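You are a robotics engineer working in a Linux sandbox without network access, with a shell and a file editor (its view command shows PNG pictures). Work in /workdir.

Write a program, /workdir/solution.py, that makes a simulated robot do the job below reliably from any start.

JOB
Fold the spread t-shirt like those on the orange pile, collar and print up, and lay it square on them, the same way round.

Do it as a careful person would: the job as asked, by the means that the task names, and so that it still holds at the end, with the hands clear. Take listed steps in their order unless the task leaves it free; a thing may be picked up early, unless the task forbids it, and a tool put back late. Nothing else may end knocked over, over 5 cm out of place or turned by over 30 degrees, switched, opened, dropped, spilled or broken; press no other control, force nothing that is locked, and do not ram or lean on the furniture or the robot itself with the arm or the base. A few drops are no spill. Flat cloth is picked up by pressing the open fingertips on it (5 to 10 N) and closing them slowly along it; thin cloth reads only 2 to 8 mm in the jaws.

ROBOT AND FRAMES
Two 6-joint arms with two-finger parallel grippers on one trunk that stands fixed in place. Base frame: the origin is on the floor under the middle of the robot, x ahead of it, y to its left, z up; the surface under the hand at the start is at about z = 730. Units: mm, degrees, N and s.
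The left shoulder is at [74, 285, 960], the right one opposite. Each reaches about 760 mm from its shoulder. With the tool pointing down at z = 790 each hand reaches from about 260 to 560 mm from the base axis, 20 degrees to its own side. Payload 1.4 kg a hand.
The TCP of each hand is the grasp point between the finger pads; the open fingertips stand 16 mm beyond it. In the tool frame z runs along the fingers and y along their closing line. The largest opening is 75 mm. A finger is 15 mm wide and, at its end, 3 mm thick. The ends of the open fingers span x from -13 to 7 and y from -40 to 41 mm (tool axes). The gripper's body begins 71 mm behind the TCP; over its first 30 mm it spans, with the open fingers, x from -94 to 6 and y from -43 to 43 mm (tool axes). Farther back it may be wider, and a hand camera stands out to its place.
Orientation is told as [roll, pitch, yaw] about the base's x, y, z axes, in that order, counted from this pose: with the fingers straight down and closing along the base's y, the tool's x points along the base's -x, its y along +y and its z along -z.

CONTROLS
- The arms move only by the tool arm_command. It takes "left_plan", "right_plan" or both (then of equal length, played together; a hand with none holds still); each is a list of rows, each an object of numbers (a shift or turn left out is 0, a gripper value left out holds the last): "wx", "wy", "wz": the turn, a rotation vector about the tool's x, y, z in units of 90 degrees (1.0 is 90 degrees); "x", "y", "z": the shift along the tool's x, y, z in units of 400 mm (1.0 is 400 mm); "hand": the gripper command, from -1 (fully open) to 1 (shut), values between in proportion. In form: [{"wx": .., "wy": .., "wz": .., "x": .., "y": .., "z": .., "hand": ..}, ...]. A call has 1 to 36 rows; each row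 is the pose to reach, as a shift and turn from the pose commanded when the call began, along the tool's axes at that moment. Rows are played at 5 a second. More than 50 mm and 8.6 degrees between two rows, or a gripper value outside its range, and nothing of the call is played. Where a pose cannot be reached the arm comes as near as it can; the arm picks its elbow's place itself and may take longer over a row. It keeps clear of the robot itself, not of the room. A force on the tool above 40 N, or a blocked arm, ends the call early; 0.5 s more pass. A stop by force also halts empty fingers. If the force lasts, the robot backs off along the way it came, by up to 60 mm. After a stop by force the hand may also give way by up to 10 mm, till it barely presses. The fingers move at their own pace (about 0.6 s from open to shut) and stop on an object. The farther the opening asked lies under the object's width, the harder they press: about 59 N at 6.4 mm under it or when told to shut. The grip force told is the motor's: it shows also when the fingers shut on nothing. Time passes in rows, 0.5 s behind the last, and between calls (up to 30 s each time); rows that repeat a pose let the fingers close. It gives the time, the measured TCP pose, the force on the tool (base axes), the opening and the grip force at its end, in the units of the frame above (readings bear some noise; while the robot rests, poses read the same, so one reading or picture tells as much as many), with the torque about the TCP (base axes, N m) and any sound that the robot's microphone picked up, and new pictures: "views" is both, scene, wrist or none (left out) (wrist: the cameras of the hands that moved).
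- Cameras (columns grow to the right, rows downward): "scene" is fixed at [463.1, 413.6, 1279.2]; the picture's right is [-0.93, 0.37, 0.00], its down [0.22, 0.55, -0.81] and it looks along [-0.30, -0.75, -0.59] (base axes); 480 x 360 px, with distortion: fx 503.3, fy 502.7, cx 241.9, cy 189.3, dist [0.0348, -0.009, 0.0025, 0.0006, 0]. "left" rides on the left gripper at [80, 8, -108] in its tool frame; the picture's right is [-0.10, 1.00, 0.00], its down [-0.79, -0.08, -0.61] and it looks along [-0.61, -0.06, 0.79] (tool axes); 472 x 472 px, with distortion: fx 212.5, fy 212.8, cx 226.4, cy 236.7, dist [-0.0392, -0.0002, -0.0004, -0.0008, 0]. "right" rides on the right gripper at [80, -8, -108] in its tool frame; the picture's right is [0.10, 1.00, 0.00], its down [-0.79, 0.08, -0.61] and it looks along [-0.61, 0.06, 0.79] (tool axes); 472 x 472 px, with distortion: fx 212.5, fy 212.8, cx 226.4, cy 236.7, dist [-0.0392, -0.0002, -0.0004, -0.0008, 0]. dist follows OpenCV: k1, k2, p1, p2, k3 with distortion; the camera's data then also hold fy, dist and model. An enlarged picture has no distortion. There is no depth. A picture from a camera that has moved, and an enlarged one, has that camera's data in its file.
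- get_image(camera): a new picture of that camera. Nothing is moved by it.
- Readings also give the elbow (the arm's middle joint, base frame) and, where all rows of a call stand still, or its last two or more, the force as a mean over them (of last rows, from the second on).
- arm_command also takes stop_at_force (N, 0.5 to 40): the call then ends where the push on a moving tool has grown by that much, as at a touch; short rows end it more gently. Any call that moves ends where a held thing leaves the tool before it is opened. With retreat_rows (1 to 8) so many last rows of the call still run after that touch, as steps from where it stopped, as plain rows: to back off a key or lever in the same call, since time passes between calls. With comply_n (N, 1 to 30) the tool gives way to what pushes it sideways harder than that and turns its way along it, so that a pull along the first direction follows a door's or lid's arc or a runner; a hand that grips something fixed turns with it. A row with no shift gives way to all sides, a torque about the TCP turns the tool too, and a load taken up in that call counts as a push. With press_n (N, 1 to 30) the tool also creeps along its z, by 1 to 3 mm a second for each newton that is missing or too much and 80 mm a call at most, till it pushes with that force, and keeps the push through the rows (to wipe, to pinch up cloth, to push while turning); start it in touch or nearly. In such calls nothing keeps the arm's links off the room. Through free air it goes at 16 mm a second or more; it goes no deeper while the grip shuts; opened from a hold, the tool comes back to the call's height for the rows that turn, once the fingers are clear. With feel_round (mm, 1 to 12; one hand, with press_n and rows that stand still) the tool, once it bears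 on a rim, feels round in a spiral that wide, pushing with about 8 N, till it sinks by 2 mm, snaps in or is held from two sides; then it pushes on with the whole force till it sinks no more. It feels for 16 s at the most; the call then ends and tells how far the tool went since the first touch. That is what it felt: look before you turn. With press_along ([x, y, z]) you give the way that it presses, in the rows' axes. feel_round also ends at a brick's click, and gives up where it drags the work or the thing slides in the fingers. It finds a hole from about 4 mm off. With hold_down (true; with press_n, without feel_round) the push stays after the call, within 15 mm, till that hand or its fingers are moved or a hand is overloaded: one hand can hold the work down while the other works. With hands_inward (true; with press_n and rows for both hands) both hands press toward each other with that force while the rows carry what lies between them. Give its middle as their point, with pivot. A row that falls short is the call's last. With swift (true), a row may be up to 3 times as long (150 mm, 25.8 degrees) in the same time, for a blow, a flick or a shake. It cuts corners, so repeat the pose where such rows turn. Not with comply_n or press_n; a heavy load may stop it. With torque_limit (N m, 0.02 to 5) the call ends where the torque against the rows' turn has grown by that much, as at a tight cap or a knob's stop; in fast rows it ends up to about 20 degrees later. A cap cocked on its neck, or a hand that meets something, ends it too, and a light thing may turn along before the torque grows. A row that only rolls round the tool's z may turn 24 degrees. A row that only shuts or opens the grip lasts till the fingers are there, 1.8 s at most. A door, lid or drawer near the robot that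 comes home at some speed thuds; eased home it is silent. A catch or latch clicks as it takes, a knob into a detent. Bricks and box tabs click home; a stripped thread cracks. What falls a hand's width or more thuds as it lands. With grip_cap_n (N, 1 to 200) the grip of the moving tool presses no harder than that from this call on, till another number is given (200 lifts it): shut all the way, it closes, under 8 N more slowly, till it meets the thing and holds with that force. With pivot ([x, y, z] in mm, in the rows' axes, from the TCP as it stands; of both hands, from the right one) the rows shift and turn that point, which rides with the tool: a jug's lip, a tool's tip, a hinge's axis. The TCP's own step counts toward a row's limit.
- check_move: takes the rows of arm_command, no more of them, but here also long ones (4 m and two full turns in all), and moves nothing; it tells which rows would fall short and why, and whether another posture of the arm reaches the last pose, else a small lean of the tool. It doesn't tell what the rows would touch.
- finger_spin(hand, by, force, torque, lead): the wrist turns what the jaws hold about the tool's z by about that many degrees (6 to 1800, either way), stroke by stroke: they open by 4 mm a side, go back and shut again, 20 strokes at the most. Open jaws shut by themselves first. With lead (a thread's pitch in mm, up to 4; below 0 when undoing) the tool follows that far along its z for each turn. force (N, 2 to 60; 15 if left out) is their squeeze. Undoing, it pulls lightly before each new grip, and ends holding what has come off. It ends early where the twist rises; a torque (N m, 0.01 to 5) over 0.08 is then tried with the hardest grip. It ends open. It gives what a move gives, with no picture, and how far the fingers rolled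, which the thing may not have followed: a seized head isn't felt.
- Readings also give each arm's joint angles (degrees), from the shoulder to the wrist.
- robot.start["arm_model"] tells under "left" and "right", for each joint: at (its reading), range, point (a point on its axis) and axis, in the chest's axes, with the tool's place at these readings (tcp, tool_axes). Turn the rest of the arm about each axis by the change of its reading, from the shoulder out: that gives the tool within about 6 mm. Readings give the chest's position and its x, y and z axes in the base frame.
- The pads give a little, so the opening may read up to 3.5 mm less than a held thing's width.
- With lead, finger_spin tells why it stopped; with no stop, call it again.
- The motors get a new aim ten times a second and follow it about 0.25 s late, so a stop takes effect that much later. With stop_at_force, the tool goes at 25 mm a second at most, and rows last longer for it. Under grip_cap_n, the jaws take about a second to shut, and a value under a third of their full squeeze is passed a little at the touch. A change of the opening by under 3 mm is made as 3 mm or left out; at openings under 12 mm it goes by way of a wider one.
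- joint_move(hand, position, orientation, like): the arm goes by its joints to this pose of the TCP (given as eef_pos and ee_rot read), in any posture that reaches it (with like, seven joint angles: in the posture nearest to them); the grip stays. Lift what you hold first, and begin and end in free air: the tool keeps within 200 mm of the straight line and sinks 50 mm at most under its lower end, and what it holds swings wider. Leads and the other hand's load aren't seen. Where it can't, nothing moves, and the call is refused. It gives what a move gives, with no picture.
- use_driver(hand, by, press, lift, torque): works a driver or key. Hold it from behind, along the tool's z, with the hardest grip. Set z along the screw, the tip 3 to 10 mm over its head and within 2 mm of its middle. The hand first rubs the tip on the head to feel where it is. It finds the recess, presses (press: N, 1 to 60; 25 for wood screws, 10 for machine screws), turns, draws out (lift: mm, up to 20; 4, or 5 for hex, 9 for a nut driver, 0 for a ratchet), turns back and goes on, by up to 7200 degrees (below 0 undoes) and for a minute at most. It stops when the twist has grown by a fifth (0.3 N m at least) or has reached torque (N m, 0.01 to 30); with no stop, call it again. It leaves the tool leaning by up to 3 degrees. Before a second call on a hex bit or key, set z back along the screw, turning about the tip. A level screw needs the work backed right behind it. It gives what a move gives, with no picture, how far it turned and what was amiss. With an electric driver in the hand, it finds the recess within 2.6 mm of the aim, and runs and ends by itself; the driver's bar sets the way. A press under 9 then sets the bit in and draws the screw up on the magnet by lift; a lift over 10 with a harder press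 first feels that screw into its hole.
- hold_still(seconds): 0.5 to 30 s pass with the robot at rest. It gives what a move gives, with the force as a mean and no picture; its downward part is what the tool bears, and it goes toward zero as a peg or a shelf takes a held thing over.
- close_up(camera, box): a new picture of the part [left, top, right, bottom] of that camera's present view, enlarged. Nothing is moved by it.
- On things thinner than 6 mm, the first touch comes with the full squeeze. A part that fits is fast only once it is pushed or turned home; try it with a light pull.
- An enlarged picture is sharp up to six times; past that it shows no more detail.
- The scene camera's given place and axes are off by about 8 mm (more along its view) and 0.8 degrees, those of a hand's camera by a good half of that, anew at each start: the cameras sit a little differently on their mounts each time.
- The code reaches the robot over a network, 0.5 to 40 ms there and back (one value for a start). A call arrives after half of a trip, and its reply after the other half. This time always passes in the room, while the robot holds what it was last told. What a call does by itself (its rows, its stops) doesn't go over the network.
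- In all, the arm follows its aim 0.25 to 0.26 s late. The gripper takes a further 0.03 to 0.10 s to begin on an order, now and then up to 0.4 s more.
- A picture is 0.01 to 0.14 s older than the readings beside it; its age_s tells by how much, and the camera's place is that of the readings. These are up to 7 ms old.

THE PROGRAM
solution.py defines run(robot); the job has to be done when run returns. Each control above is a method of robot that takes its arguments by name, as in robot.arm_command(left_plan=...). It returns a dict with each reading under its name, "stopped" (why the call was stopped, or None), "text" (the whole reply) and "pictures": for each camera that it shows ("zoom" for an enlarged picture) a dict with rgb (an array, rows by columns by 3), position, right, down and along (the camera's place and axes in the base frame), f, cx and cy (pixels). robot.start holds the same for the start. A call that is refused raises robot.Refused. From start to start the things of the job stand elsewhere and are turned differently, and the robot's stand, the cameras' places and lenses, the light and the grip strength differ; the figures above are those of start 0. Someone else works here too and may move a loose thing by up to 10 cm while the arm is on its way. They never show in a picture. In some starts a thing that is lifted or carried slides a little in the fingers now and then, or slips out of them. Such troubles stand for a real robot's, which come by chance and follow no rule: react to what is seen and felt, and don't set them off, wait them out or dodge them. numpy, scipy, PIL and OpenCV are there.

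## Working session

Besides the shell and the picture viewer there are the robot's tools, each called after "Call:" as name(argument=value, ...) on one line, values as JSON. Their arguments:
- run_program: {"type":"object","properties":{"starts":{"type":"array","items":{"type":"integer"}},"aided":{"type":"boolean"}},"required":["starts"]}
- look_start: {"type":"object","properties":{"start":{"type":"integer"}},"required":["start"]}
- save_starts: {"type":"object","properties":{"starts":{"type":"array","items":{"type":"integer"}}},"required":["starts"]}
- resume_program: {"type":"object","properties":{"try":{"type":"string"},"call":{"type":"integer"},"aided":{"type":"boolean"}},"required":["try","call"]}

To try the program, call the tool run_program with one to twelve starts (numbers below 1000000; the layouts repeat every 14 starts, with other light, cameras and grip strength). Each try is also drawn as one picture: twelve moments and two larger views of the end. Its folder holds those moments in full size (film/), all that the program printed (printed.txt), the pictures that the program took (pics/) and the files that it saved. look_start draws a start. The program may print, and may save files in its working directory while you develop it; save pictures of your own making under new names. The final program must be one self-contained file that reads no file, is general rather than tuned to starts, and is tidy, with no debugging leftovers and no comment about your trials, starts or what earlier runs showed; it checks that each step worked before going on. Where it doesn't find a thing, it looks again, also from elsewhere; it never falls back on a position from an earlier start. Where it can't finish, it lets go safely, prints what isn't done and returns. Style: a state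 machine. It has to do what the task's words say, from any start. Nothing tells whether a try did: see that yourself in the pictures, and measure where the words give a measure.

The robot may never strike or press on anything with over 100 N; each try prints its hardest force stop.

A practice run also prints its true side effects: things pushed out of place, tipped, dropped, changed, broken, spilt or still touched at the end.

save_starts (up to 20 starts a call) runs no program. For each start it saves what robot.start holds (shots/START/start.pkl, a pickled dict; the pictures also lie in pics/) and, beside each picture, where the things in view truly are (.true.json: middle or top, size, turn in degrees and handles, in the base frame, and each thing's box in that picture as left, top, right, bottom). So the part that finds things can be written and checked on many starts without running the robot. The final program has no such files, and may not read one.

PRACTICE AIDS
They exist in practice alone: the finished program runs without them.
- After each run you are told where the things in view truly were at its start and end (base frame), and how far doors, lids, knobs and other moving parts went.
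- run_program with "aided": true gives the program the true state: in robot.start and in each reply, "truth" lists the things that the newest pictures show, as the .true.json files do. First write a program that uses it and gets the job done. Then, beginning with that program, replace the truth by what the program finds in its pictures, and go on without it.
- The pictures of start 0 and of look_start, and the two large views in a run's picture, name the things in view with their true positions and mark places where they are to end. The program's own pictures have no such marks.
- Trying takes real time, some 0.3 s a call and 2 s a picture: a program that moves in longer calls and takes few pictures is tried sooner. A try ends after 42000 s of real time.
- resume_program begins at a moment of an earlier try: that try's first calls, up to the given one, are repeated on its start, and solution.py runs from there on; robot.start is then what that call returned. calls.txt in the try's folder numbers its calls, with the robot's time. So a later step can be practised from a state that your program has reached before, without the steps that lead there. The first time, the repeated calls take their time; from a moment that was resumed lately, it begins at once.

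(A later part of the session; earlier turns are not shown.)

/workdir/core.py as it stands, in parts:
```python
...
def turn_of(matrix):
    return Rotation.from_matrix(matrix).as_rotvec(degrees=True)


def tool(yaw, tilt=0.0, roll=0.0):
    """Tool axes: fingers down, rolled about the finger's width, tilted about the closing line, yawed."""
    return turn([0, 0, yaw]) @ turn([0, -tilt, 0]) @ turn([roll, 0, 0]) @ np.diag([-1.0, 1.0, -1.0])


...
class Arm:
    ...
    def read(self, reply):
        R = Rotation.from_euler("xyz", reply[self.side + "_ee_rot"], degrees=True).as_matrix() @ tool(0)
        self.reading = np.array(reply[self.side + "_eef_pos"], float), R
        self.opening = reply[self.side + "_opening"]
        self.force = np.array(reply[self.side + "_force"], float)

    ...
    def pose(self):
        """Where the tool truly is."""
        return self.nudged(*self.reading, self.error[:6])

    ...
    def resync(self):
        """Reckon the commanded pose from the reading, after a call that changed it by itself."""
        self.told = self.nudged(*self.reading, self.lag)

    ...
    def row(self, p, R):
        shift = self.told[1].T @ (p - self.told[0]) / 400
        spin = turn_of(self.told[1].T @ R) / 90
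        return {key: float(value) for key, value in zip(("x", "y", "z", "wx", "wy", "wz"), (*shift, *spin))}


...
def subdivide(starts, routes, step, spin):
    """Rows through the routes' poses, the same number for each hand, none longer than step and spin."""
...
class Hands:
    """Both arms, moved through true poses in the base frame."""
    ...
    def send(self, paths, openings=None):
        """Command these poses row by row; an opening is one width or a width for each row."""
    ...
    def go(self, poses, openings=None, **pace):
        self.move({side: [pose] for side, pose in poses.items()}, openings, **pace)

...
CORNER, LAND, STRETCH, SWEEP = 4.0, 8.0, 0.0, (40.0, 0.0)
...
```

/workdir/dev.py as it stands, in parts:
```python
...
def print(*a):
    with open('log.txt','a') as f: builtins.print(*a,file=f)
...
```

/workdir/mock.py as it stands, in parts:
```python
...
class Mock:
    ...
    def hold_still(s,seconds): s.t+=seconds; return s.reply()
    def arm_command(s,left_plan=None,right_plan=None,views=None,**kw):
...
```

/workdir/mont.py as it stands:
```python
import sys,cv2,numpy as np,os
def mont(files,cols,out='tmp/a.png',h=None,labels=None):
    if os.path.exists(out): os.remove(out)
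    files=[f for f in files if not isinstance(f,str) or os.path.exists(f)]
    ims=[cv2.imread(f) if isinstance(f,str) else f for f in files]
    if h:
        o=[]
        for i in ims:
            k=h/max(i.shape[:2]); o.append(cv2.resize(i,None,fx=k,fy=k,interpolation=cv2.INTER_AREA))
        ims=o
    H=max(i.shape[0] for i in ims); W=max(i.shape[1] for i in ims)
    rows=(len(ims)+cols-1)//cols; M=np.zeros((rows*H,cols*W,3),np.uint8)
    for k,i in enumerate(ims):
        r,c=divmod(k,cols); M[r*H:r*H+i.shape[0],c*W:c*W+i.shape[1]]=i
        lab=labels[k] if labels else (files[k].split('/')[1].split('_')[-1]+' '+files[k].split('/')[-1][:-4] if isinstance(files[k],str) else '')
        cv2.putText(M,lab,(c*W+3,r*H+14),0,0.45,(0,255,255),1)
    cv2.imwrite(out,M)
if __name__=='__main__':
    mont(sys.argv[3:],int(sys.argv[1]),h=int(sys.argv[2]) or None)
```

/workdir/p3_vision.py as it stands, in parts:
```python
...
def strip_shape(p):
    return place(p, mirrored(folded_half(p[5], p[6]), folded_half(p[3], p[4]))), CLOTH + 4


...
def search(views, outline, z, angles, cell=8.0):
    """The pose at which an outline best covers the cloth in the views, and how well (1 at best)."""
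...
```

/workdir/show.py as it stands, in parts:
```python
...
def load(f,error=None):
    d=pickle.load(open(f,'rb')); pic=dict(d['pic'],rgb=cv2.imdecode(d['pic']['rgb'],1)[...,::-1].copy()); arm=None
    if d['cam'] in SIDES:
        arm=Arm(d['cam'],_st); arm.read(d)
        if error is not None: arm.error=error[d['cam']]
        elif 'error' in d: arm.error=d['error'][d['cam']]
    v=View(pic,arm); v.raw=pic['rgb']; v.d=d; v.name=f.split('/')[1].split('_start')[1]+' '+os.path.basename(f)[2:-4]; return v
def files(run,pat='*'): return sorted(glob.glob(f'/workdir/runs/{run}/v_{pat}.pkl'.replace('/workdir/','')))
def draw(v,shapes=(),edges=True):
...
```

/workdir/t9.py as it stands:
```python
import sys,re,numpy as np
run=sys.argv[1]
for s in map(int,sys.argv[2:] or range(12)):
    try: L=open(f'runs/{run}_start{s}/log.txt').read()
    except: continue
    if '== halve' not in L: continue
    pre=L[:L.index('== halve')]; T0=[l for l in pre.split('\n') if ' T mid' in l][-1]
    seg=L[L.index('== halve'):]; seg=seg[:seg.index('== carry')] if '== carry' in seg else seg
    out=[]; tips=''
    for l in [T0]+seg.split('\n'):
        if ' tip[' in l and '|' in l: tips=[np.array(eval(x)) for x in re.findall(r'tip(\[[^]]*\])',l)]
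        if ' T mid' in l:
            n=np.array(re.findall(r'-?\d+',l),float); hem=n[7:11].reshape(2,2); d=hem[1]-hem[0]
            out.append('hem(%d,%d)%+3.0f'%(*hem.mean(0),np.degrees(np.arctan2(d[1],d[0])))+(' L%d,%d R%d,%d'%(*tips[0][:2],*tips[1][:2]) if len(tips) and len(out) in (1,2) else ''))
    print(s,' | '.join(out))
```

```bash
cd /workdir && cat > t10.py <<'EOF'
# per start: bundle before the bite and shirt at the end, from the truth kept with the pictures
import sys,re,pickle,glob,numpy as np
run=sys.argv[1]
def tr(f):
    T=pickle.load(open(f,'rb')).get('truth',[]); s=[t for t in T if 'neck' in t]; p=[t for t in T if 'size' in t]
    return (s[0] if s else None),(max(p,key=lambda t:t['centre'][2]) if p else None)
def desc(t,ax):
    c=np.array(t['corners'])[:,:2]; hem=np.array(t['own_corners'])[:2,:2].mean(0); a=np.array(ax,float); b=np.array([-a[1],a[0]])
    o=np.argsort(c@a); back,front=c[o[:2]],c[o[2:]]; back=back[np.argsort(back@b)]; front=front[np.argsort(front@b)]
    d=back[1]-back[0]; ang=np.degrees(np.arctan2(-d@a,d@b)); r=np.radians(ang); a2=np.cos(r)*a+np.sin(r)*b; b2=np.array([-a2[1],a2[0]]); m=back.mean(0)
    n=np.array(t['neck'][:2])-m
    return 'ang%+3.0f w %3.0f/%3.0f len %3.0f/%3.0f neck %3.0f,%+3.0f hem %3.0f,%+3.0f'%(ang,np.linalg.norm(d),(front[1]-front[0])@b2,*((front-m)@a2),n@a2,n@b2,(hem-m)@a2,(hem-m)@b2),m
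for d in sorted(glob.glob(f'runs/{run}_start*'),key=lambda d:int(d.split('start')[1])):
    f=sorted(glob.glob(d+'/v_*carry_right.pkl')); g=sorted(glob.glob(d+'/v_*inspect_right.pkl')); L=open(d+'/log.txt').read()
    if len(f)<3: continue
    b,p0=tr(f[2])[0],tr(f[0])[1]; line='%2s B %s'%(d.split('start')[1],desc(b,(0,1))[0])
    m=re.search(r'> bite (\S+) (\S+)',L)
    if m: line+=' bite %3.0f,%+3.0f'%tuple(map(float,m.groups()))
    if g:
        e,p=tr(g[0]); s,m=desc(e,(1,0)); line+=' | E %s fold %+3.0f,%+3.0f top %d pile%+d'%(s,*(m-np.array(p0['centre'][:2])+(99.5,0)),e['top_z'],p['centre'][0]-p0['centre'][0] if p else 0)
    print(line)
EOF
python t10.py 012; python t10.py 011 | head -8; for s in 0 1 3 4 5 8 9 10 11; do grep -A3 '== carry' runs/012_start$s/log.txt >/dev/null; sed -n '/== carry/,$p' runs/012_start$s/log.txt | grep -E '> (pile|located|tracked|laid)' | cut -c4-90 | tr '\n' ' ' | sed -E 's/ +/ /g' | cut -c1-230; echo; done
```

```text
 0 B ang -0 w 173/173 len 174/182 neck 164,-18 hem 174, +3 bite  20, -3 | E ang +1 w 160/174 len 192/194 neck 160, -7 hem 190, +1 fold  -0, -5 top 828 pile+0
 1 B ang+16 w 171/163 len 191/182 neck 138, +1 hem 182,+18 bite  28, -4 | E ang +4 w 159/146 len 202/194 neck 151, -1 hem 185,+12 fold  -2, +4 top 835 pile+0
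 2 B ang+24 w 170/199 len 147/146 neck 123,-46 hem 154,+14 bite  27, -5 | E ang+10 w 160/182 len 171/165 neck 180,-29 hem 167,+13 fold +12, -3 top 828 pile+0
 3 B ang+24 w 174/169 len 186/168 neck 119,-44 hem 175,+29 bite  25, -2 | E ang +8 w 160/143 len 193/160 neck 150, +0 hem 173,+55 fold +26,-10 top 839 pile+0
 4 B ang+16 w 169/166 len 180/172 neck 112,-28 hem 175, +7 bite  25, -5 | E ang +4 w 161/161 len 190/177 neck 169,-16 hem 178, +9 fold  +2, +8 top 825 pile-2
 5 B ang +5 w 171/168 len 175/173 neck 169, +5 hem 169,+12 bite  24, +5 | E ang -6 w 156/149 len 186/189 neck 160,+11 hem 175,+13 fold  +0, +6 top 836 pile+0
 6 B ang +3 w 174/137 len 187/186 neck 181,-15 hem 146, +9
 7 B ang+22 w 176/152 len 151/169 neck 131,-27 hem 149, +4
 8 B ang -2 w 161/163 len 169/164 neck 179, -5 hem 162, +3 bite  20, -4 | E ang +1 w 154/161 len 181/179 neck 175,-14 hem 169, +4 fold  +5, -5 top 829 pile-16
 9 B ang+10 w 171/164 len 172/178 neck 174, -2 hem 172, -8 bite  26, -4 | E ang+11 w 173/162 len 176/182 neck 168, -0 hem 174, -7 fold  +6,-10 top 826 pile+0
10 B ang+16 w 181/188 len 156/170 neck 156,-32 hem 163, +6 bite  26, -1 | E ang+11 w 164/180 len 143/178 neck 164,-31 hem 166, -5 fold  +5, -8 top 829 pile+0
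11 B ang -0 w 169/161 len 159/164 neck 141, -5 hem 155, +2 bite  20, -1 | E ang -1 w 160/180 len 170/158 neck 182,+14 hem 164, +4 fold +12, -8 top 831 pile-13
 0 B ang -3 w 182/168 len 177/164 neck 172,-10 hem 155, +1 bite 165, -4 | E ang -4 w 154/168 len 157/141 neck 161, -7 hem 154,+25 fold +40, -3 top 844 pile+0
 1 B ang -2 w 179/193 len 161/133 neck 110, +1 hem 158, +8 bite 151, -2 | E ang+11 w 175/193 len 163/146 neck 167, -9 hem 168,-13 fold +25,-24 top 839 pile+0
 2 B ang -4 w 229/200 len 191/126 neck 182,+23 hem 133, -0
 3 B ang +3 w 191/188 len 178/151 neck 175,-20 hem 148,+15 bite 173, +2 | E ang-43 w 214/117 len 198/130 neck 134,+21 hem 125,+48 fold +79,+58 top 841 pile+0
 4 B ang +1 w 171/184 len 173/164 neck 145,-11 hem 167,+40 bite 153, -4 | E ang -1 w 165/111 len 190/198 neck 146, -6 hem 192, +7 fold +30, -6 top 837 pile+0
 5 B ang +7 w 170/173 len 161/169 neck 164,-14 hem 162, -1 bite 158, -1 | E ang +2 w 180/159 len 170/172 neck 165,-14 hem 162, +2 fold +14, -1 top 830 pile+0
 6 B ang+10 w 181/182 len 153/152 neck 134, -1 hem 153, -5 bite 162, -7 | E ang -2 w 164/188 len 162/157 neck 174, -9 hem 166, +7 fold +26, -3 top 831 pile+0
 7 B ang -7 w 172/176 len 165/174 neck 173, -2 hem 168, -0 bite 160, -4 | E ang +9 w 168/140 len 182/149 neck 154,+12 hem 172,-22 fold  +9,-18 top 839 pile+0
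 pile [ 404.3 -530. -180.4 189.4 163.9 785.7] 0.86555785 1.0 [-34.2 3.5] located [499.9 137.7 -91.7 191.6 178.3 745.3] 1.0 0.98 tracked right [ 2.2 -2.9 -0.3] 0.97 laid [ 8.6 2.4 1.4 15.1 9.8 16.8] 1.0 

 pile [ 505.8 -374.1 -179.5 185.2 162.7 785.5] 0.8343728 1.0 [-18.7 1.3] located [439.5 178.5 -69.8 199.6 179. 745.4] 0.99 0.37 tracked right [ 2. 0.2 -0.6] 0.95 laid [ 6.5 21.5 3.5 9.2 18. 16.9] 0.95 

 pile [ 500. -329.9 -180.5 189.4 161.5 786.1] 0.86694384 1.0 [-30.4 -2.4] located [414. 157.7 -64.9 186.8 186.4 745.4] 0.94 0.21 tracked right [-6.2 -0.5 3.4] 0.84 laid [ 4.1 18.5 8. 6.6 10. 16.1] 0.96 

 pile [ 393.9 -483.5 -181. 191.4 163.4 786.2] 0.8627858 1.0 [-33.2 3.1] located [459.4 181.2 -73.4 189.5 178.5 745.2] 0.96 0.33 tracked right [ 1.5 -0.3 -0.3] 1.0 laid [-0.5 21.9 4.2 2.8 13.6 16.1] 1.0 

 pile [ 501.4 -381.6 -180.2 188. 162.5 785.6] 0.8413028 1.0 [-27.8 1.3] located [479. 145.4 -83.2 189.6 175.3 745.3] 1.0 0.87 tracked right [ 2.3 2.4 -0.5] 0.99 laid [ 1.9 -1.2 -1.8 7.1 13.7 16.7] 1.0 

 pile [ 455.1 -430.3 -179.7 191.3 163.1 786.3] 0.85862786 1.0 [-29.6 4. ] located [486.9 133.2 -91.9 186.9 169. 745.1] 0.99 0.98 tracked right [ 4.5 -2.8 -1. ] 0.95 laid [-0.6 1.4 1.3 11.6 4.9 15.9] 1.0 

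 pile [ 409.2 -465.9 -179. 191. 162.9 786.2] 0.85724187 1.0 [-20.9 2.4] located [507.7 155.8 -81.7 191.2 176. 745.2] 1.0 0.6 tracked right [ 0.5 -1.1 0.3] 1.0 laid [-2.3 23.8 9.1 5.6 11.9 16.1] 1.0 

 pile [ 457.2 -516.3 -179.3 186.3 164.8 785.6] 0.85100484 1.0 [-28.2 -4.9] located [467. 146.3 -77.1 185.1 184.6 745.4] 0.99 0.64 tracked right [ 4.1 2.8 -0.4] 0.97 laid [ 2.5 5. 3.1 5.5 15.1 16.7] 1.0 

 pile [ 451.8 -368.8 -179.4 189.9 163.2 786. ] 0.83506584 1.0 [-19.8 4.8] located [483.3 163.4 -86.6 178.1 184.1 745.4] 0.96 0.43 tracked right [ 4.9 4.7 -0.1] 0.91 laid [ 1.9 -0.7 -0.5 12.8 24.3 16.1] 0.98 
```

```bash
cd /workdir
python stage.py 012 halve 1.5; cp solution.py tmp/sol_012.py; cat > solution.py <<'EOF'
import sys,pickle; sys.path.insert(0,'/workdir')
from core import *
def run(robot):
    h=Hands(robot); a=h.arms['right']; T=pickle.load(open('/workdir/runs/012_start2/trace.pkl','rb'))
    t={d['n']:d for d in T if d['side']=='right'}
    p,R=t[126]['told']; h.send(subdivide({'right':a.told},{'right':[(p+(60,0,100),R),(p,R)]},45,8),{'right':40.})
    print('keys',[k for k in robot.hold_still(seconds=0.5)])
    rows=[a.row(*q) for q in subdivide({'right':a.told},{'right':[(p+(-25,0,15),R),(p+(-60,0,45),R),(p+(-60,0,110),R)]},25,8)['right']]
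    print('check',robot.check_move(right_plan=rows)['text'][:500])
    r=robot.arm_command(right_plan=rows); print(r['stopped'],'|',r['text'][:600],[k for k in r if 'left' not in k])
EOF
```

```text
(no output)
```

View /workdir/tmp/a.png

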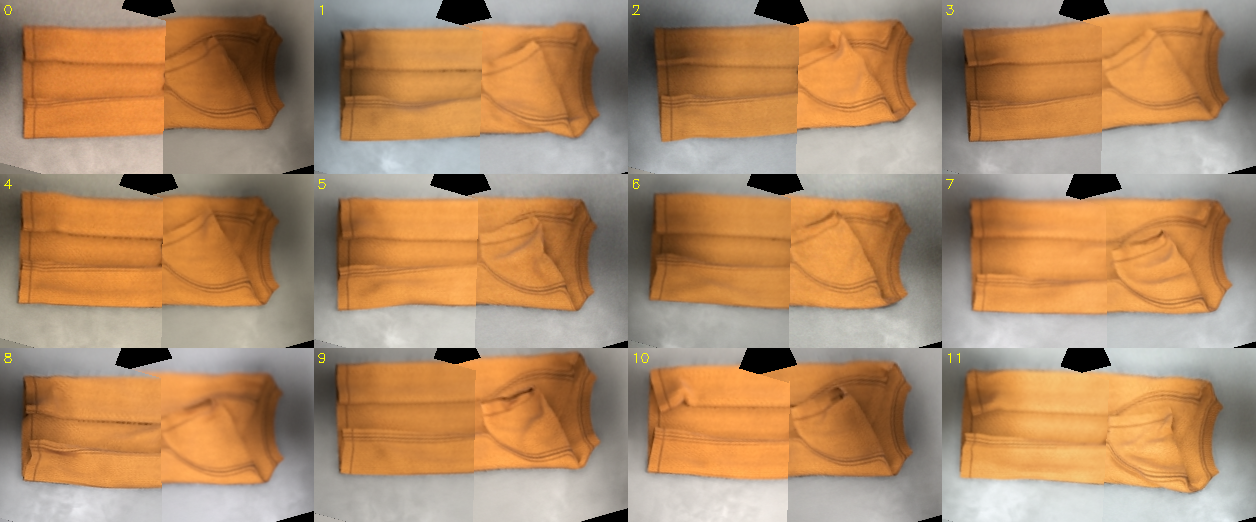

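Call:
run_program(starts=[0], aided=true)

```text
start 0: the program ran to its end; ended at 6 s after 4 calls; force stops 0; side effects: none; picture: runs/013_start0/film.png
truly, at the start (base frame, mm): orange t-shirt middle [420.0, -46.0, 732.0], its own corners (two of the hem, then the upper outer ends) [[610.0, -215.0, 732.0], [639.0, 84.0, 733.0], [342.0, 193.0, 733.0], [297.0, -265.0, 733.0]], the middle of its top edge [241.0, -28.0, 732.0], 100% lying open; folded orange t-shirt middle [312.0, -521.0, 781.0], turned -90.0 degrees; folded orange t-shirt middle [318.0, -523.0, 760.0], turned -89.0 degrees; folded orange t-shirt middle [312.0, -518.0, 740.0], turned -91.0 degrees
truly, at the end (base frame, mm): orange t-shirt middle [420.0, -46.0, 732.0], its own corners (two of the hem, then the upper outer ends) [[610.0, -215.0, 732.0], [639.0, 84.0, 733.0], [342.0, 193.0, 733.0], [297.0, -265.0, 733.0]], the middle of its top edge [241.0, -28.0, 732.0], 100% lying open; folded orange t-shirt middle [312.0, -521.0, 781.0], turned -90.0 degrees; folded orange t-shirt middle [318.0, -523.0, 760.0], turned -89.0 degrees; folded orange t-shirt middle [312.0, -518.0, 740.0], turned -91.0 degrees
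keys ['stopped', 'text', 'time_s', 'left_eef_pos', 'left_ee_rot', 'left_force', 'left_mean force', 'left_wrist_torque', 'left_opening', 'left_grip_force', 'left_joint angles', 'left_elbow', 'right_eef_pos', 'right_ee_rot', 'right_force', 'right_mean force', 'right_wrist_torque', 'right_opening', 'right_grip_force', 'right_joint angles', 'right_elbow', 'chest position', 'chest axes', 'truth', 'pictures']
check right hand would fall short: row 4, 5 (row 4: the arm would meet the robot's body; short by 17.0 mm and 0.0 degrees; another posture of the arm reaches the last pose)
None | time_s: 5.9
left_eef_pos: [272.5, 27.5, 967.1]
left_ee_rot: [-0.1, -0.7, -0.5]
left_force: [-0.4, 0.2, 0.1]
left_wrist_torque: [0.02, 0.02, -0.02]
left_opening: 75.0
left_grip_force: 0.1
left_joint angles: [47.0, 22.3, 0.0, 80.7, 76.5, 90.4, 46.5]
left_elbow: [142.1, 212.0, 1204.0]
right_eef_pos: [201.4, -328.0, 854.7]
right_ee_rot: [5.2, -3.5, -93.4]
right_force: [2.4, 1.0, 1.0]
right_wrist_torque: [-0.05, -0.06, -0.05]
right_opening: 39.9
right_grip_force: 0.1
right_joint angles: [-26.1, -27.5, 0.0, 154.1, 47.2, 91.2, 67.1]
right_elbow: [-31.9, -254.9, 1194.1]
right hand out of reach, approa ['stopped', 'text', 'time_s', 'right_eef_pos', 'right_ee_rot', 'right_force', 'right_wrist_torque', 'right_opening', 'right_grip_force', 'right_joint angles', 'right_elbow', 'right hand out of reach, approached as far as the arm can', "right joints allow a turn about the tool's z of", 'chest position', 'chest axes', 'truth', 'pictures']
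```

```bash
cd /workdir
grep -o 'out of reach.*' runs/013_start0/calls.txt | head -2; python - <<'EOF'
from show import *
vs=[]
for s in (8,11,0,4):
    f=files(f'012_start{s}','*_carry_right')
    v=[load(x) for x in f[-4:]]+[load(files(f'012_start{s}','*_inspect_right')[1])]; vs+=v
    print(s,[[t['centre'][:2] for t in x.d['truth'] if 'size' in t and t['centre'][2]>775] for x in v])
mont([v.raw[0:300,40:420,::-1] for v in vs],5,h=200,labels=[v.name for v in vs])
EOF
for s in 8 11 0; do sed -n '/> bite/,/== inspect/p' runs/012_start$s/log.txt | cut -c1-110; done
```

```text
8 [[[362.0, -421.0]], [[362.0, -421.0]], [[362.0, -421.0]], [[346.0, -421.0]], [[346.0, -421.0]]]
11 [[[362.0, -371.0]], [[362.0, -371.0]], [[362.0, -371.0]], [[349.0, -371.0]], [[349.0, -371.0]]]
0 [[], [], [[312.0, -521.0]], [[312.0, -521.0]], [[312.0, -521.0]]]
4 [[], [], [[312.0, -471.0]], [[312.0, -471.0]], [[310.0, -471.0]]]
  > bite 19.75 -4.42
  #124 t146.3 r2108 r tip[479,-427,880] err[4,-1,0] told[-6,-2,3] F[2,-1,0] op 3.6/52 
      T mid [ 484 -421  818] top 908 neck [ 531 -436  739] hem [ 526 -390  523 -444] slv [ 498 -369  486 -433]
  #127 t149.7 r2206 r tip[288,-430,809] err[2,-3,1] told[-4,5,2] F[2,-2,-2] op 3.6/51 
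      T mid [ 352 -424  806] top 835 neck [ 443 -437  798] hem [ 426 -395  446 -444] slv [ 380 -370  370 -445]
  #129 t150.7 r2224 r tip[287,-430,809] err[1,-3,1] told[-2,5,1] F[1,0,0] op 39.7/0 
      T mid [ 352 -424  804] top 829 neck [ 443 -437  798] hem [ 426 -394  447 -444] slv [ 380 -369  370 -445]
  #130 t152.8 r2241 r tip[247,-431,919] err[0,-4,-2] told[0,3,9] F[1,1,-1] op 39.7/0 
== inspect after call 130
  > bite 20.43 -0.57
  #133 t151.8 r2044 r tip[476,-370,883] err[4,-1,2] told[-8,-1,-1] F[2,-1,1] op 3.4/56 
      T mid [ 482 -371  814] top 903 neck [ 551 -361  736] hem [ 533 -355  515 -390] slv [ 512 -343  493 -356]
  #136 t155.1 r2159 r tip[292,-374,812] err[3,-4,4] told[-8,9,-4] F[3,-1,-2] op 3.4/56 
      T mid [ 357 -375  805] top 834 neck [ 457 -370  803] hem [ 443 -359  436 -400] slv [ 408 -347  337 -360]
  #138 t156.1 r2182 r tip[288,-372,811] err[0,-2,2] told[-4,7,-2] F[2,0,0] op 40.4/0 
      T mid [ 356 -375  804] top 831 neck [ 456 -370  802] hem [ 442 -359  434 -400] slv [ 407 -347  337 -359]
  #139 t158.2 r2206 r tip[248,-374,919] err[1,-3,-1] told[0,3,8] F[2,1,-3] op 40.4/0 
== inspect after call 139
  > bite 19.68 -2.7
  #122 t145.2 r2069 r tip[426,-530,869] err[1,-2,-1] told[-5,3,4] F[2,-2,-1] op 5.0/59 
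      T mid [ 432 -524  815] top 895 neck [ 452 -526  744] hem [ 482 -479  483 -553] slv [ 460 -483  430 -499]
  #125 t148.6 r2194 r tip[236,-527,806] err[2,-1,-2] told[-5,11,-4] F[1,1,2] op 5.0/59 
      T mid [ 294 -524  805] top 832 neck [ 372 -529  797] hem [ 398 -486  406 -555] slv [ 307 -485  253 -496]
  #127 t149.6 r2218 r tip[233,-522,805] err[0,4,-3] told[-2,7,-3] F[0,1,1] op 40.1/0 
      T mid [ 293 -523  804] top 828 neck [ 372 -529  796] hem [ 398 -486  406 -555] slv [ 309 -484  254 -496]
  #128 t151.7 r2231 r tip[194,-528,919] err[1,-2,-1] told[0,1,10] F[2,-1,-2] op 40.1/0 
== inspect after call 128
```

View /workdir/tmp/a.png

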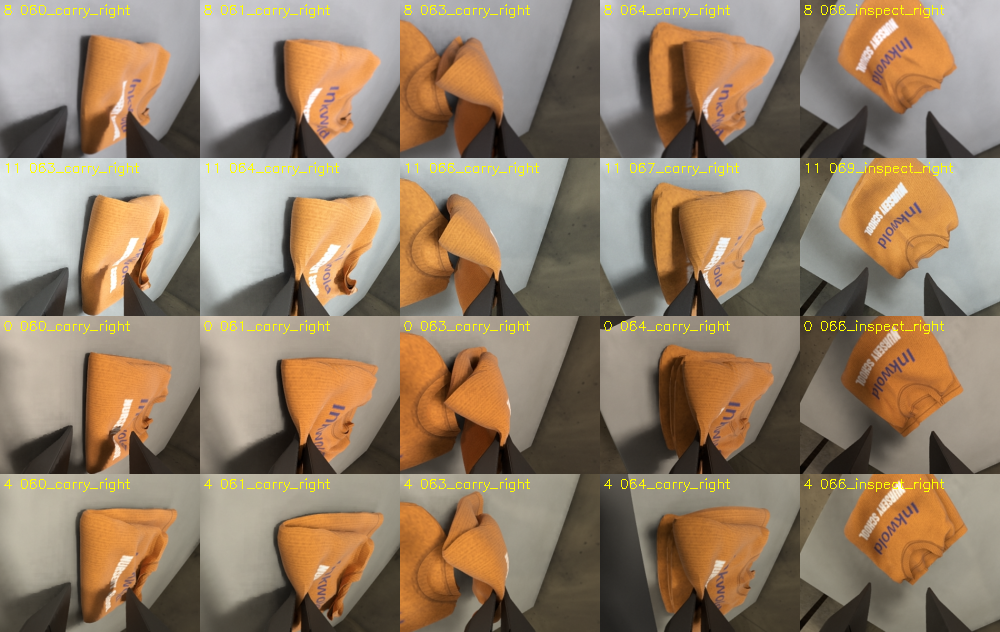

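```bash
cd /workdir && cat > solution.py <<'EOF'
import sys,pickle; sys.path.insert(0,'/workdir')
from core import *
np.set_printoptions(precision=1,suppress=True)
def run(robot):
    h=Hands(robot); a=h.arms['right']; T=pickle.load(open('/workdir/runs/012_start2/trace.pkl','rb'))
    t={d['n']:d for d in T if d['side']=='right'}
    A=(np.array([330.,-400,950]),tool(0,5)); B=(np.array([400.,-300,900]),tool(0,5))
    def probe(name):
        out=[]
        for P in (B,A):
            h.go({'right':P},rest=1); out+= [a.pose[0]-P[0],turn_of(a.pose[1]@P[1].T)]
        print(name,*out)
    probe('fresh')
    p,R=t[126]['told']; h.send(subdivide({'right':a.told},{'right':[(p+(60,0,100),R),(p,R)]},45,8),{'right':40.})
    rows=[a.row(*q) for q in subdivide({'right':a.told},{'right':[(p+(-25,0,15),R),(p+(-60,0,45),R),(p+(-60,0,110),R)]},25,8)['right']]
    r=robot.arm_command(right_plan=rows); print([v for k,v in r.items() if 'reach' in k]); a.read(r); a.resync(); a.goal=a.pose
    h.go({'right':(a.pose[0]+(80,0,60),a.pose[1])}); probe('resync')
    r=robot.joint_move(hand='right',position=A[0].tolist(),orientation=Rotation.from_matrix(A[1]@tool(0).T).as_euler('xyz',degrees=True).tolist(),like=r['right_joint angles'])
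    a.read(r); print(a.reading[0]-A[0],r['stopped'],r['text'][-150:]); a.told=a.goal=A; probe('joint')
EOF
```

```text
(no output)
```

Call:
run_program(starts=[0], aided=true)

```text
start 0: the program ran to its end; ended at 18 s after 10 calls; force stops 0; side effects: none; picture: runs/014_start0/film.png
truly, at the start (base frame, mm): orange t-shirt middle [420.0, -46.0, 732.0], its own corners (two of the hem, then the upper outer ends) [[610.0, -215.0, 732.0], [639.0, 84.0, 733.0], [342.0, 193.0, 733.0], [297.0, -265.0, 733.0]], the middle of its top edge [241.0, -28.0, 732.0], 100% lying open; folded orange t-shirt middle [312.0, -521.0, 781.0], turned -90.0 degrees; folded orange t-shirt middle [318.0, -523.0, 760.0], turned -89.0 degrees; folded orange t-shirt middle [312.0, -518.0, 740.0], turned -91.0 degrees
truly, at the end (base frame, mm): orange t-shirt middle [420.0, -46.0, 732.0], its own corners (two of the hem, then the upper outer ends) [[610.0, -215.0, 732.0], [639.0, 84.0, 733.0], [342.0, 193.0, 733.0], [297.0, -265.0, 733.0]], the middle of its top edge [241.0, -28.0, 732.0], 100% lying open; folded orange t-shirt middle [312.0, -521.0, 781.0], turned -90.0 degrees; folded orange t-shirt middle [318.0, -523.0, 760.0], turned -89.0 degrees; folded orange t-shirt middle [312.0, -518.0, 740.0], turned -91.0 degrees
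fresh [-1.   0.9 -2.8] [-0.   0.4  0.4] [-0.4 -0.6  1.6] [-0.2 -0.1 -0.2]
["row 4 (row 4: the arm would meet the robot's body; short by 16.0 mm and 0.0 degrees)"]
resync [-4.2 -1.5 -6.6] [ 0.2  1.6 -0.6] [-2.5 -0.6 -4.4] [ 0.   1.5 -0.6]
[-1.9  0.4 -4.4] None , 88.5, -18.3]
right_elbow: [119.8, -319.9, 1220.1]
chest position: [-0.0, 0.1, 960.2]
chest axes: [[1.0, 0.0, 0.0], [0.0, 1.0, 0.0], [0.0, 0.0, 1.0]]
joint [-2.   1.  -2.6] [0.1 0.4 0.1] [-2.3  0.9  0.3] [ 0.1  0.3 -0.1]
```

```bash
cd /workdir
for s in 0 1 2 3 4 5 6 7 8 9 10 11; do python - $s <<'EOF'
import sys,re
L=open(f'/workdir/runs/012_start{sys.argv[1]}/log.txt').read()
g=lambda k:[l for l in L.split('\n') if l.startswith('  > '+k)]
tail=lambda l,n:' '.join(x[:4] for x in l.split()[-n:])
c=re.findall(r'\[[^]]*\]|\d+\.\d+',g('calibrated')[0])
print(sys.argv[1],'spr',tail(g('spread')[0],2),'| cal',c[1].replace(' ',''),c[2],'| pile',tail(g('pile')[0],1),'| loc',*[l.split()[-2] for l in g('located')],'| trk',*[l.split()[-1] for l in g('tracked')],'| prs',*[l.split()[-1] for l in g('pressed')])
EOF
done; grep -h '^==' runs/012_start0/log.txt | tr '\n' ' '
```

```text
0 spr 0.85 0.64 | cal [1.1.1.1.1.1.1.1.1.1.] 18.63 | pile 0.40 | loc 0.88 0.85 0.9 0.84 1.0 | trk 1.0 1.0 1.0 1.0 1.0 1.0 0.97 | prs 0.99 1.0 0.91 1.0 1.0 1.0
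1 spr 0.79 0.82 | cal [1.1.1.1.1.1.1.1.1.1.] 23.06 | pile 0.53 | loc 0.99 0.98 0.99 0.96 0.99 | trk 1.0 1.0 0.99 1.0 0.99 1.0 0.95 | prs 0.71 0.99 0.99 1.0 0.79 0.86
2 spr 0.83 0.73 | cal [0.91.1.1.1.1.1.1.1.1.] 19.45 | pile 0.77 | loc 1.0 1.0 1.0 0.97 0.9 | trk 1.0 1.0 1.0 1.0 0.95 1.0 0.84 | prs 1.0 1.0 0.99 1.0 0.39 0.63
3 spr 0.76 0.82 | cal [1.1.1.1.1.1.1.1.1.1.] 16.95 | pile 0.68 | loc 1.0 0.99 0.99 0.98 0.94 | trk 1.0 1.0 1.0 1.0 1.0 1.0 0.84 | prs 1.0 1.0 0.99 0.98 0.83 0.82
4 spr 0.87 0.77 | cal [1.1.1.1.1.0.91.1.1.1.] 24.5 | pile 0.81 | loc 0.88 0.85 0.95 0.97 0.96 | trk 1.0 1.0 1.0 1.0 0.94 1.0 1.0 | prs 1.0 1.0 1.0 1.0 0.87 1.0
5 spr 0.85 0.89 | cal [1.1.1.1.1.1.1.1.1.1.] 12.45 | pile 0.61 | loc 1.0 1.0 0.98 0.98 1.0 | trk 1.0 1.0 1.0 1.0 1.0 1.0 0.99 | prs 1.0 1.0 1.0 1.0 0.75 0.91
6 spr 0.80 0.76 | cal [1.1.1.1.1.1.1.1.1.1.] 17.31 | pile 0.78 | loc 0.91 0.9 0.92 0.84 0.93 0.98 | trk 1.0 1.0 1.0 1.0 0.98 1.0 0.98 | prs 1.0 1.0 1.0 1.0 0.87 0.82
7 spr 0.82 0.87 | cal [1.1.1.1.1.1.1.1.1.1.] 21.82 | pile 0.39 | loc 0.99 0.99 1.0 0.97 0.98 | trk 1.0 1.0 1.0 1.0 1.0 1.0 0.9 | prs 0.94 0.92 1.0 0.97 0.94 0.85
8 spr 0.88 0.91 | cal [1.1.1.1.1.1.1.1.1.1.] 17.1 | pile 0.65 | loc 0.95 0.93 0.99 0.98 0.99 | trk 1.0 1.0 1.0 1.0 0.94 1.0 0.95 | prs 0.98 0.99 1.0 0.97 0.96 0.89
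9 spr 0.87 0.84 | cal [1.1.1.1.1.1.1.1.1.1.] 19.1 | pile 0.72 | loc 1.0 0.94 0.97 0.95 1.0 | trk 1.0 1.0 1.0 1.0 1.0 1.0 1.0 | prs 0.98 1.0 1.0 1.0 1.0 0.93
10 spr 0.82 0.85 | cal [1.1.1.1.1.1.1.1.1.1.] 36.82 | pile 0.74 | loc 1.0 1.0 1.0 0.99 0.99 | trk 1.0 1.0 1.0 1.0 1.0 1.0 0.97 | prs 1.0 1.0 1.0 0.98 0.96 0.99
11 spr 0.65 0.97 | cal [1.1.1.1.1.1.1.1.1.1.] 15.2 | pile 0.80 | loc 0.98 0.97 1.0 1.0 0.97 0.96 | trk 1.0 0.79 1.0 0.9 0.47 0.88 0.91 | prs 0.94 0.89 0.8 0.96 0.37 0.81
== survey after call 0 == shift after call 13 == shift after call 23 == flip after call 27 == side after call 49 == halve after call 73 == carry after call 102 == inspect after call 128 
```

```bash
cd /workdir && grep -E '> (calib|tracked|located)' runs/012_start11/log.txt | cut -c1-250; python - <<'EOF'
from show import *
import re
ims=[]
for s in (11,2):
    L=open(f'runs/012_start{s}/log.txt').read(); seg=L[L.index('== halve'):]
    p=np.array(re.search(r'located \[([^]]*)\]',seg).group(1).split(),float)
    for f in files(f'012_start{s}','*_halve_*')[:6]:
        if 'scene' in f: continue
        v=load(f); ims.append(draw(v,[strip_shape(p)])[:330])
mont(ims,5,h=190)
EOF
```

```text
  > calibrated [290.1 161.4 -20.5] [1. 1. 1. 1. 1. 1. 1. 1. 1. 1.] 15.2 [-0.1 -0.3 -0.3  2.1 -0.3 -0.5  0.2 -0.2  0.   0.1 -1.6 -1.4] [ 0.7 -0.5  0.4 -0.4  0.   0.4  0.  -0.2 -0.   2.4  1.4  1. ]
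  > located [290.5 162.3 -20.8] 0.98 0.98
  > located [268.8 160.3  19.1] 0.97 0.94
  > located [307.3  -7.6  41.2] 1.0 0.99
  > tracked left [ 2.3 -3.3  0.8] 1.0
  > tracked right [0.4 1.7 0.7] 0.79
  > located [ 480.1 -139.2   86.3   87.1   79.4] 1.0 0.97
  > tracked left [ 0.9 -1.9  0.3] 1.0
  > tracked right [ 0.6  4.9 -0.3] 0.9
  > located [ 468.8 -134.6   86.8   88.6   83.3   80.7   79.5] 0.97 0.96
  > tracked left [-1.8  1.9 -0.7] 0.47
  > tracked right [-1.2  7.7  0.4] 0.88
  > located [483.3 163.4 -86.6 178.1 184.1 745.4] 0.96 0.43
  > tracked right [ 4.9  4.7 -0.1] 0.91
```

View /workdir/tmp/a.png

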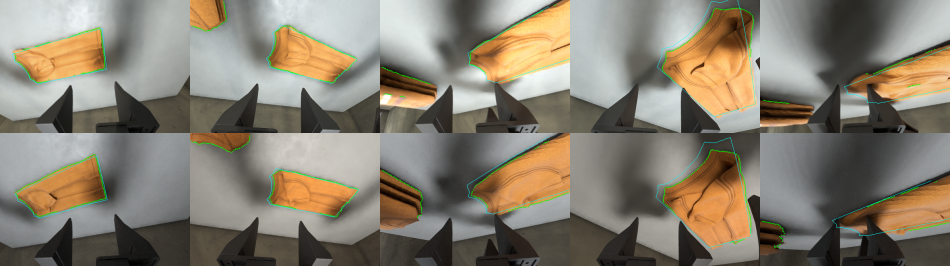

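```bash
cd /workdir && python - <<'EOF'
from show import *
rows=[];worst=[]
for d in sorted(glob.glob('runs/01[012]_start*')):
    for f in files(d[5:],'*')[::3]:
        v=load(f); r,g,b=np.moveaxis(v.rgb,2,0); c=(r-b)/(r+g+b+12)
        loose=((c>0.15)&(r>1.12*g)&(r>200)&(v.hidden==0)).astype(np.uint8)
        extra=cv2.morphologyEx(loose&(1-v.cloth),cv2.MORPH_OPEN,np.ones((5,5),np.uint8))
        inner=cv2.morphologyEx(loose&v.printed,cv2.MORPH_OPEN,np.ones((5,5),np.uint8))
        worst.append((int(extra.sum()+inner.sum()),f,v.rgb[(extra|inner)>0].mean(0) if (extra|inner).any() else 0))
worst.sort(key=lambda t:-t[0]); print(len(worst),sum(w[0]>100 for w in worst))
for w in worst[:10]: print(w[0],w[1][5:],w[2])
ims=[]
for w in worst[:24:2]:
    v=load(w[1]); im=v.raw[...,::-1].copy(); cv2.drawContours(im,cv2.findContours(v.cloth,cv2.RETR_EXTERNAL,cv2.CHAIN_APPROX_NONE)[0],-1,(255,0,0),2); ims.append(im[:330])
mont(ims,6,h=150)
EOF
```

```text
768 142
16369 012_start11/v_036_side_left.pkl [254.  200.1 120.4]
9939 011_start11/v_036_side_left.pkl [245.  188.2 114. ]
9598 012_start11/v_051_halve_right.pkl [248.4 191.3 130.4]
7298 011_start11/v_039_side_right.pkl [251.6 193.8 125.7]
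7285 012_start11/v_063_carry_right.pkl [249.7 190.6 125.2]
7126 012_start11/v_039_side_right.pkl [251.8 194.8 127.2]
6971 012_start11/v_012_shift_left.pkl [254.1 201.5 119.7]
6341 011_start11/v_057_carry_right.pkl [241.9 186.4 123.3]
6049 010_start1/v_045_halve_left.pkl [210.6 158.  110.6]
5761 010_start7/v_045_halve_left.pkl [251.5 189.1 130.1]
```

View /workdir/tmp/a.png

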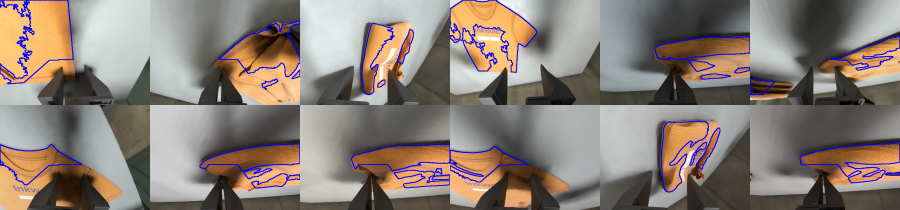

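```bash
cd /workdir && python - <<'EOF'
from show import *
H=np.zeros((2,128,140)); casts=[]
fs=[f for d in sorted(glob.glob('runs/0[01][0-9]_start*')) if d[5:8] in('009','010','011','012') for f in files(d[5:],'*')[::4]]
for f in fs:
    v=load(f); ok=v.hidden==0; r,g,b=np.moveaxis(v.rgb,2,0); s=r+g+b; c=(r-b)/(s+12)
    grey=ok&(c<0.14)&(s>200); t=np.median(c[grey]) if grey.sum()>500 else 0; casts.append(t)
    flat=ok&(cv2.morphologyEx(c,cv2.MORPH_GRADIENT,np.ones((5,5),np.uint8))<0.05)
    for k,cc in enumerate((c,c-t)): H[k]+=np.histogram2d(r[flat],cc[flat],[np.arange(0,257,2),np.linspace(-.15,.55,141)])[0]
print(len(fs),np.percentile(casts,[0,2,50,98,100])*100)
ims=[]
for h in H:
    im=cv2.applyColorMap(cv2.resize(np.clip(np.log10(h+1)*45,0,255).astype(np.uint8),None,fx=3,fy=3,interpolation=0),cv2.COLORMAP_JET)
    for x in (0,.1,.2,.3,.4): X=int((x+.15)/.7*420); cv2.line(im,(X,0),(X,384),(255,255,255)); cv2.putText(im,str(x),(X+2,12),0,.4,(255,255,255))
    for y in (50,100,150,200,250): cv2.putText(im,str(y),(2,int(y*1.5)),0,.4,(255,255,255))
    ims.append(im)
cv2.imwrite('tmp/a.png',np.hstack(ims))
EOF
```

```text
721 [-3.5 -3.   1.1  6.1  6.9]
```

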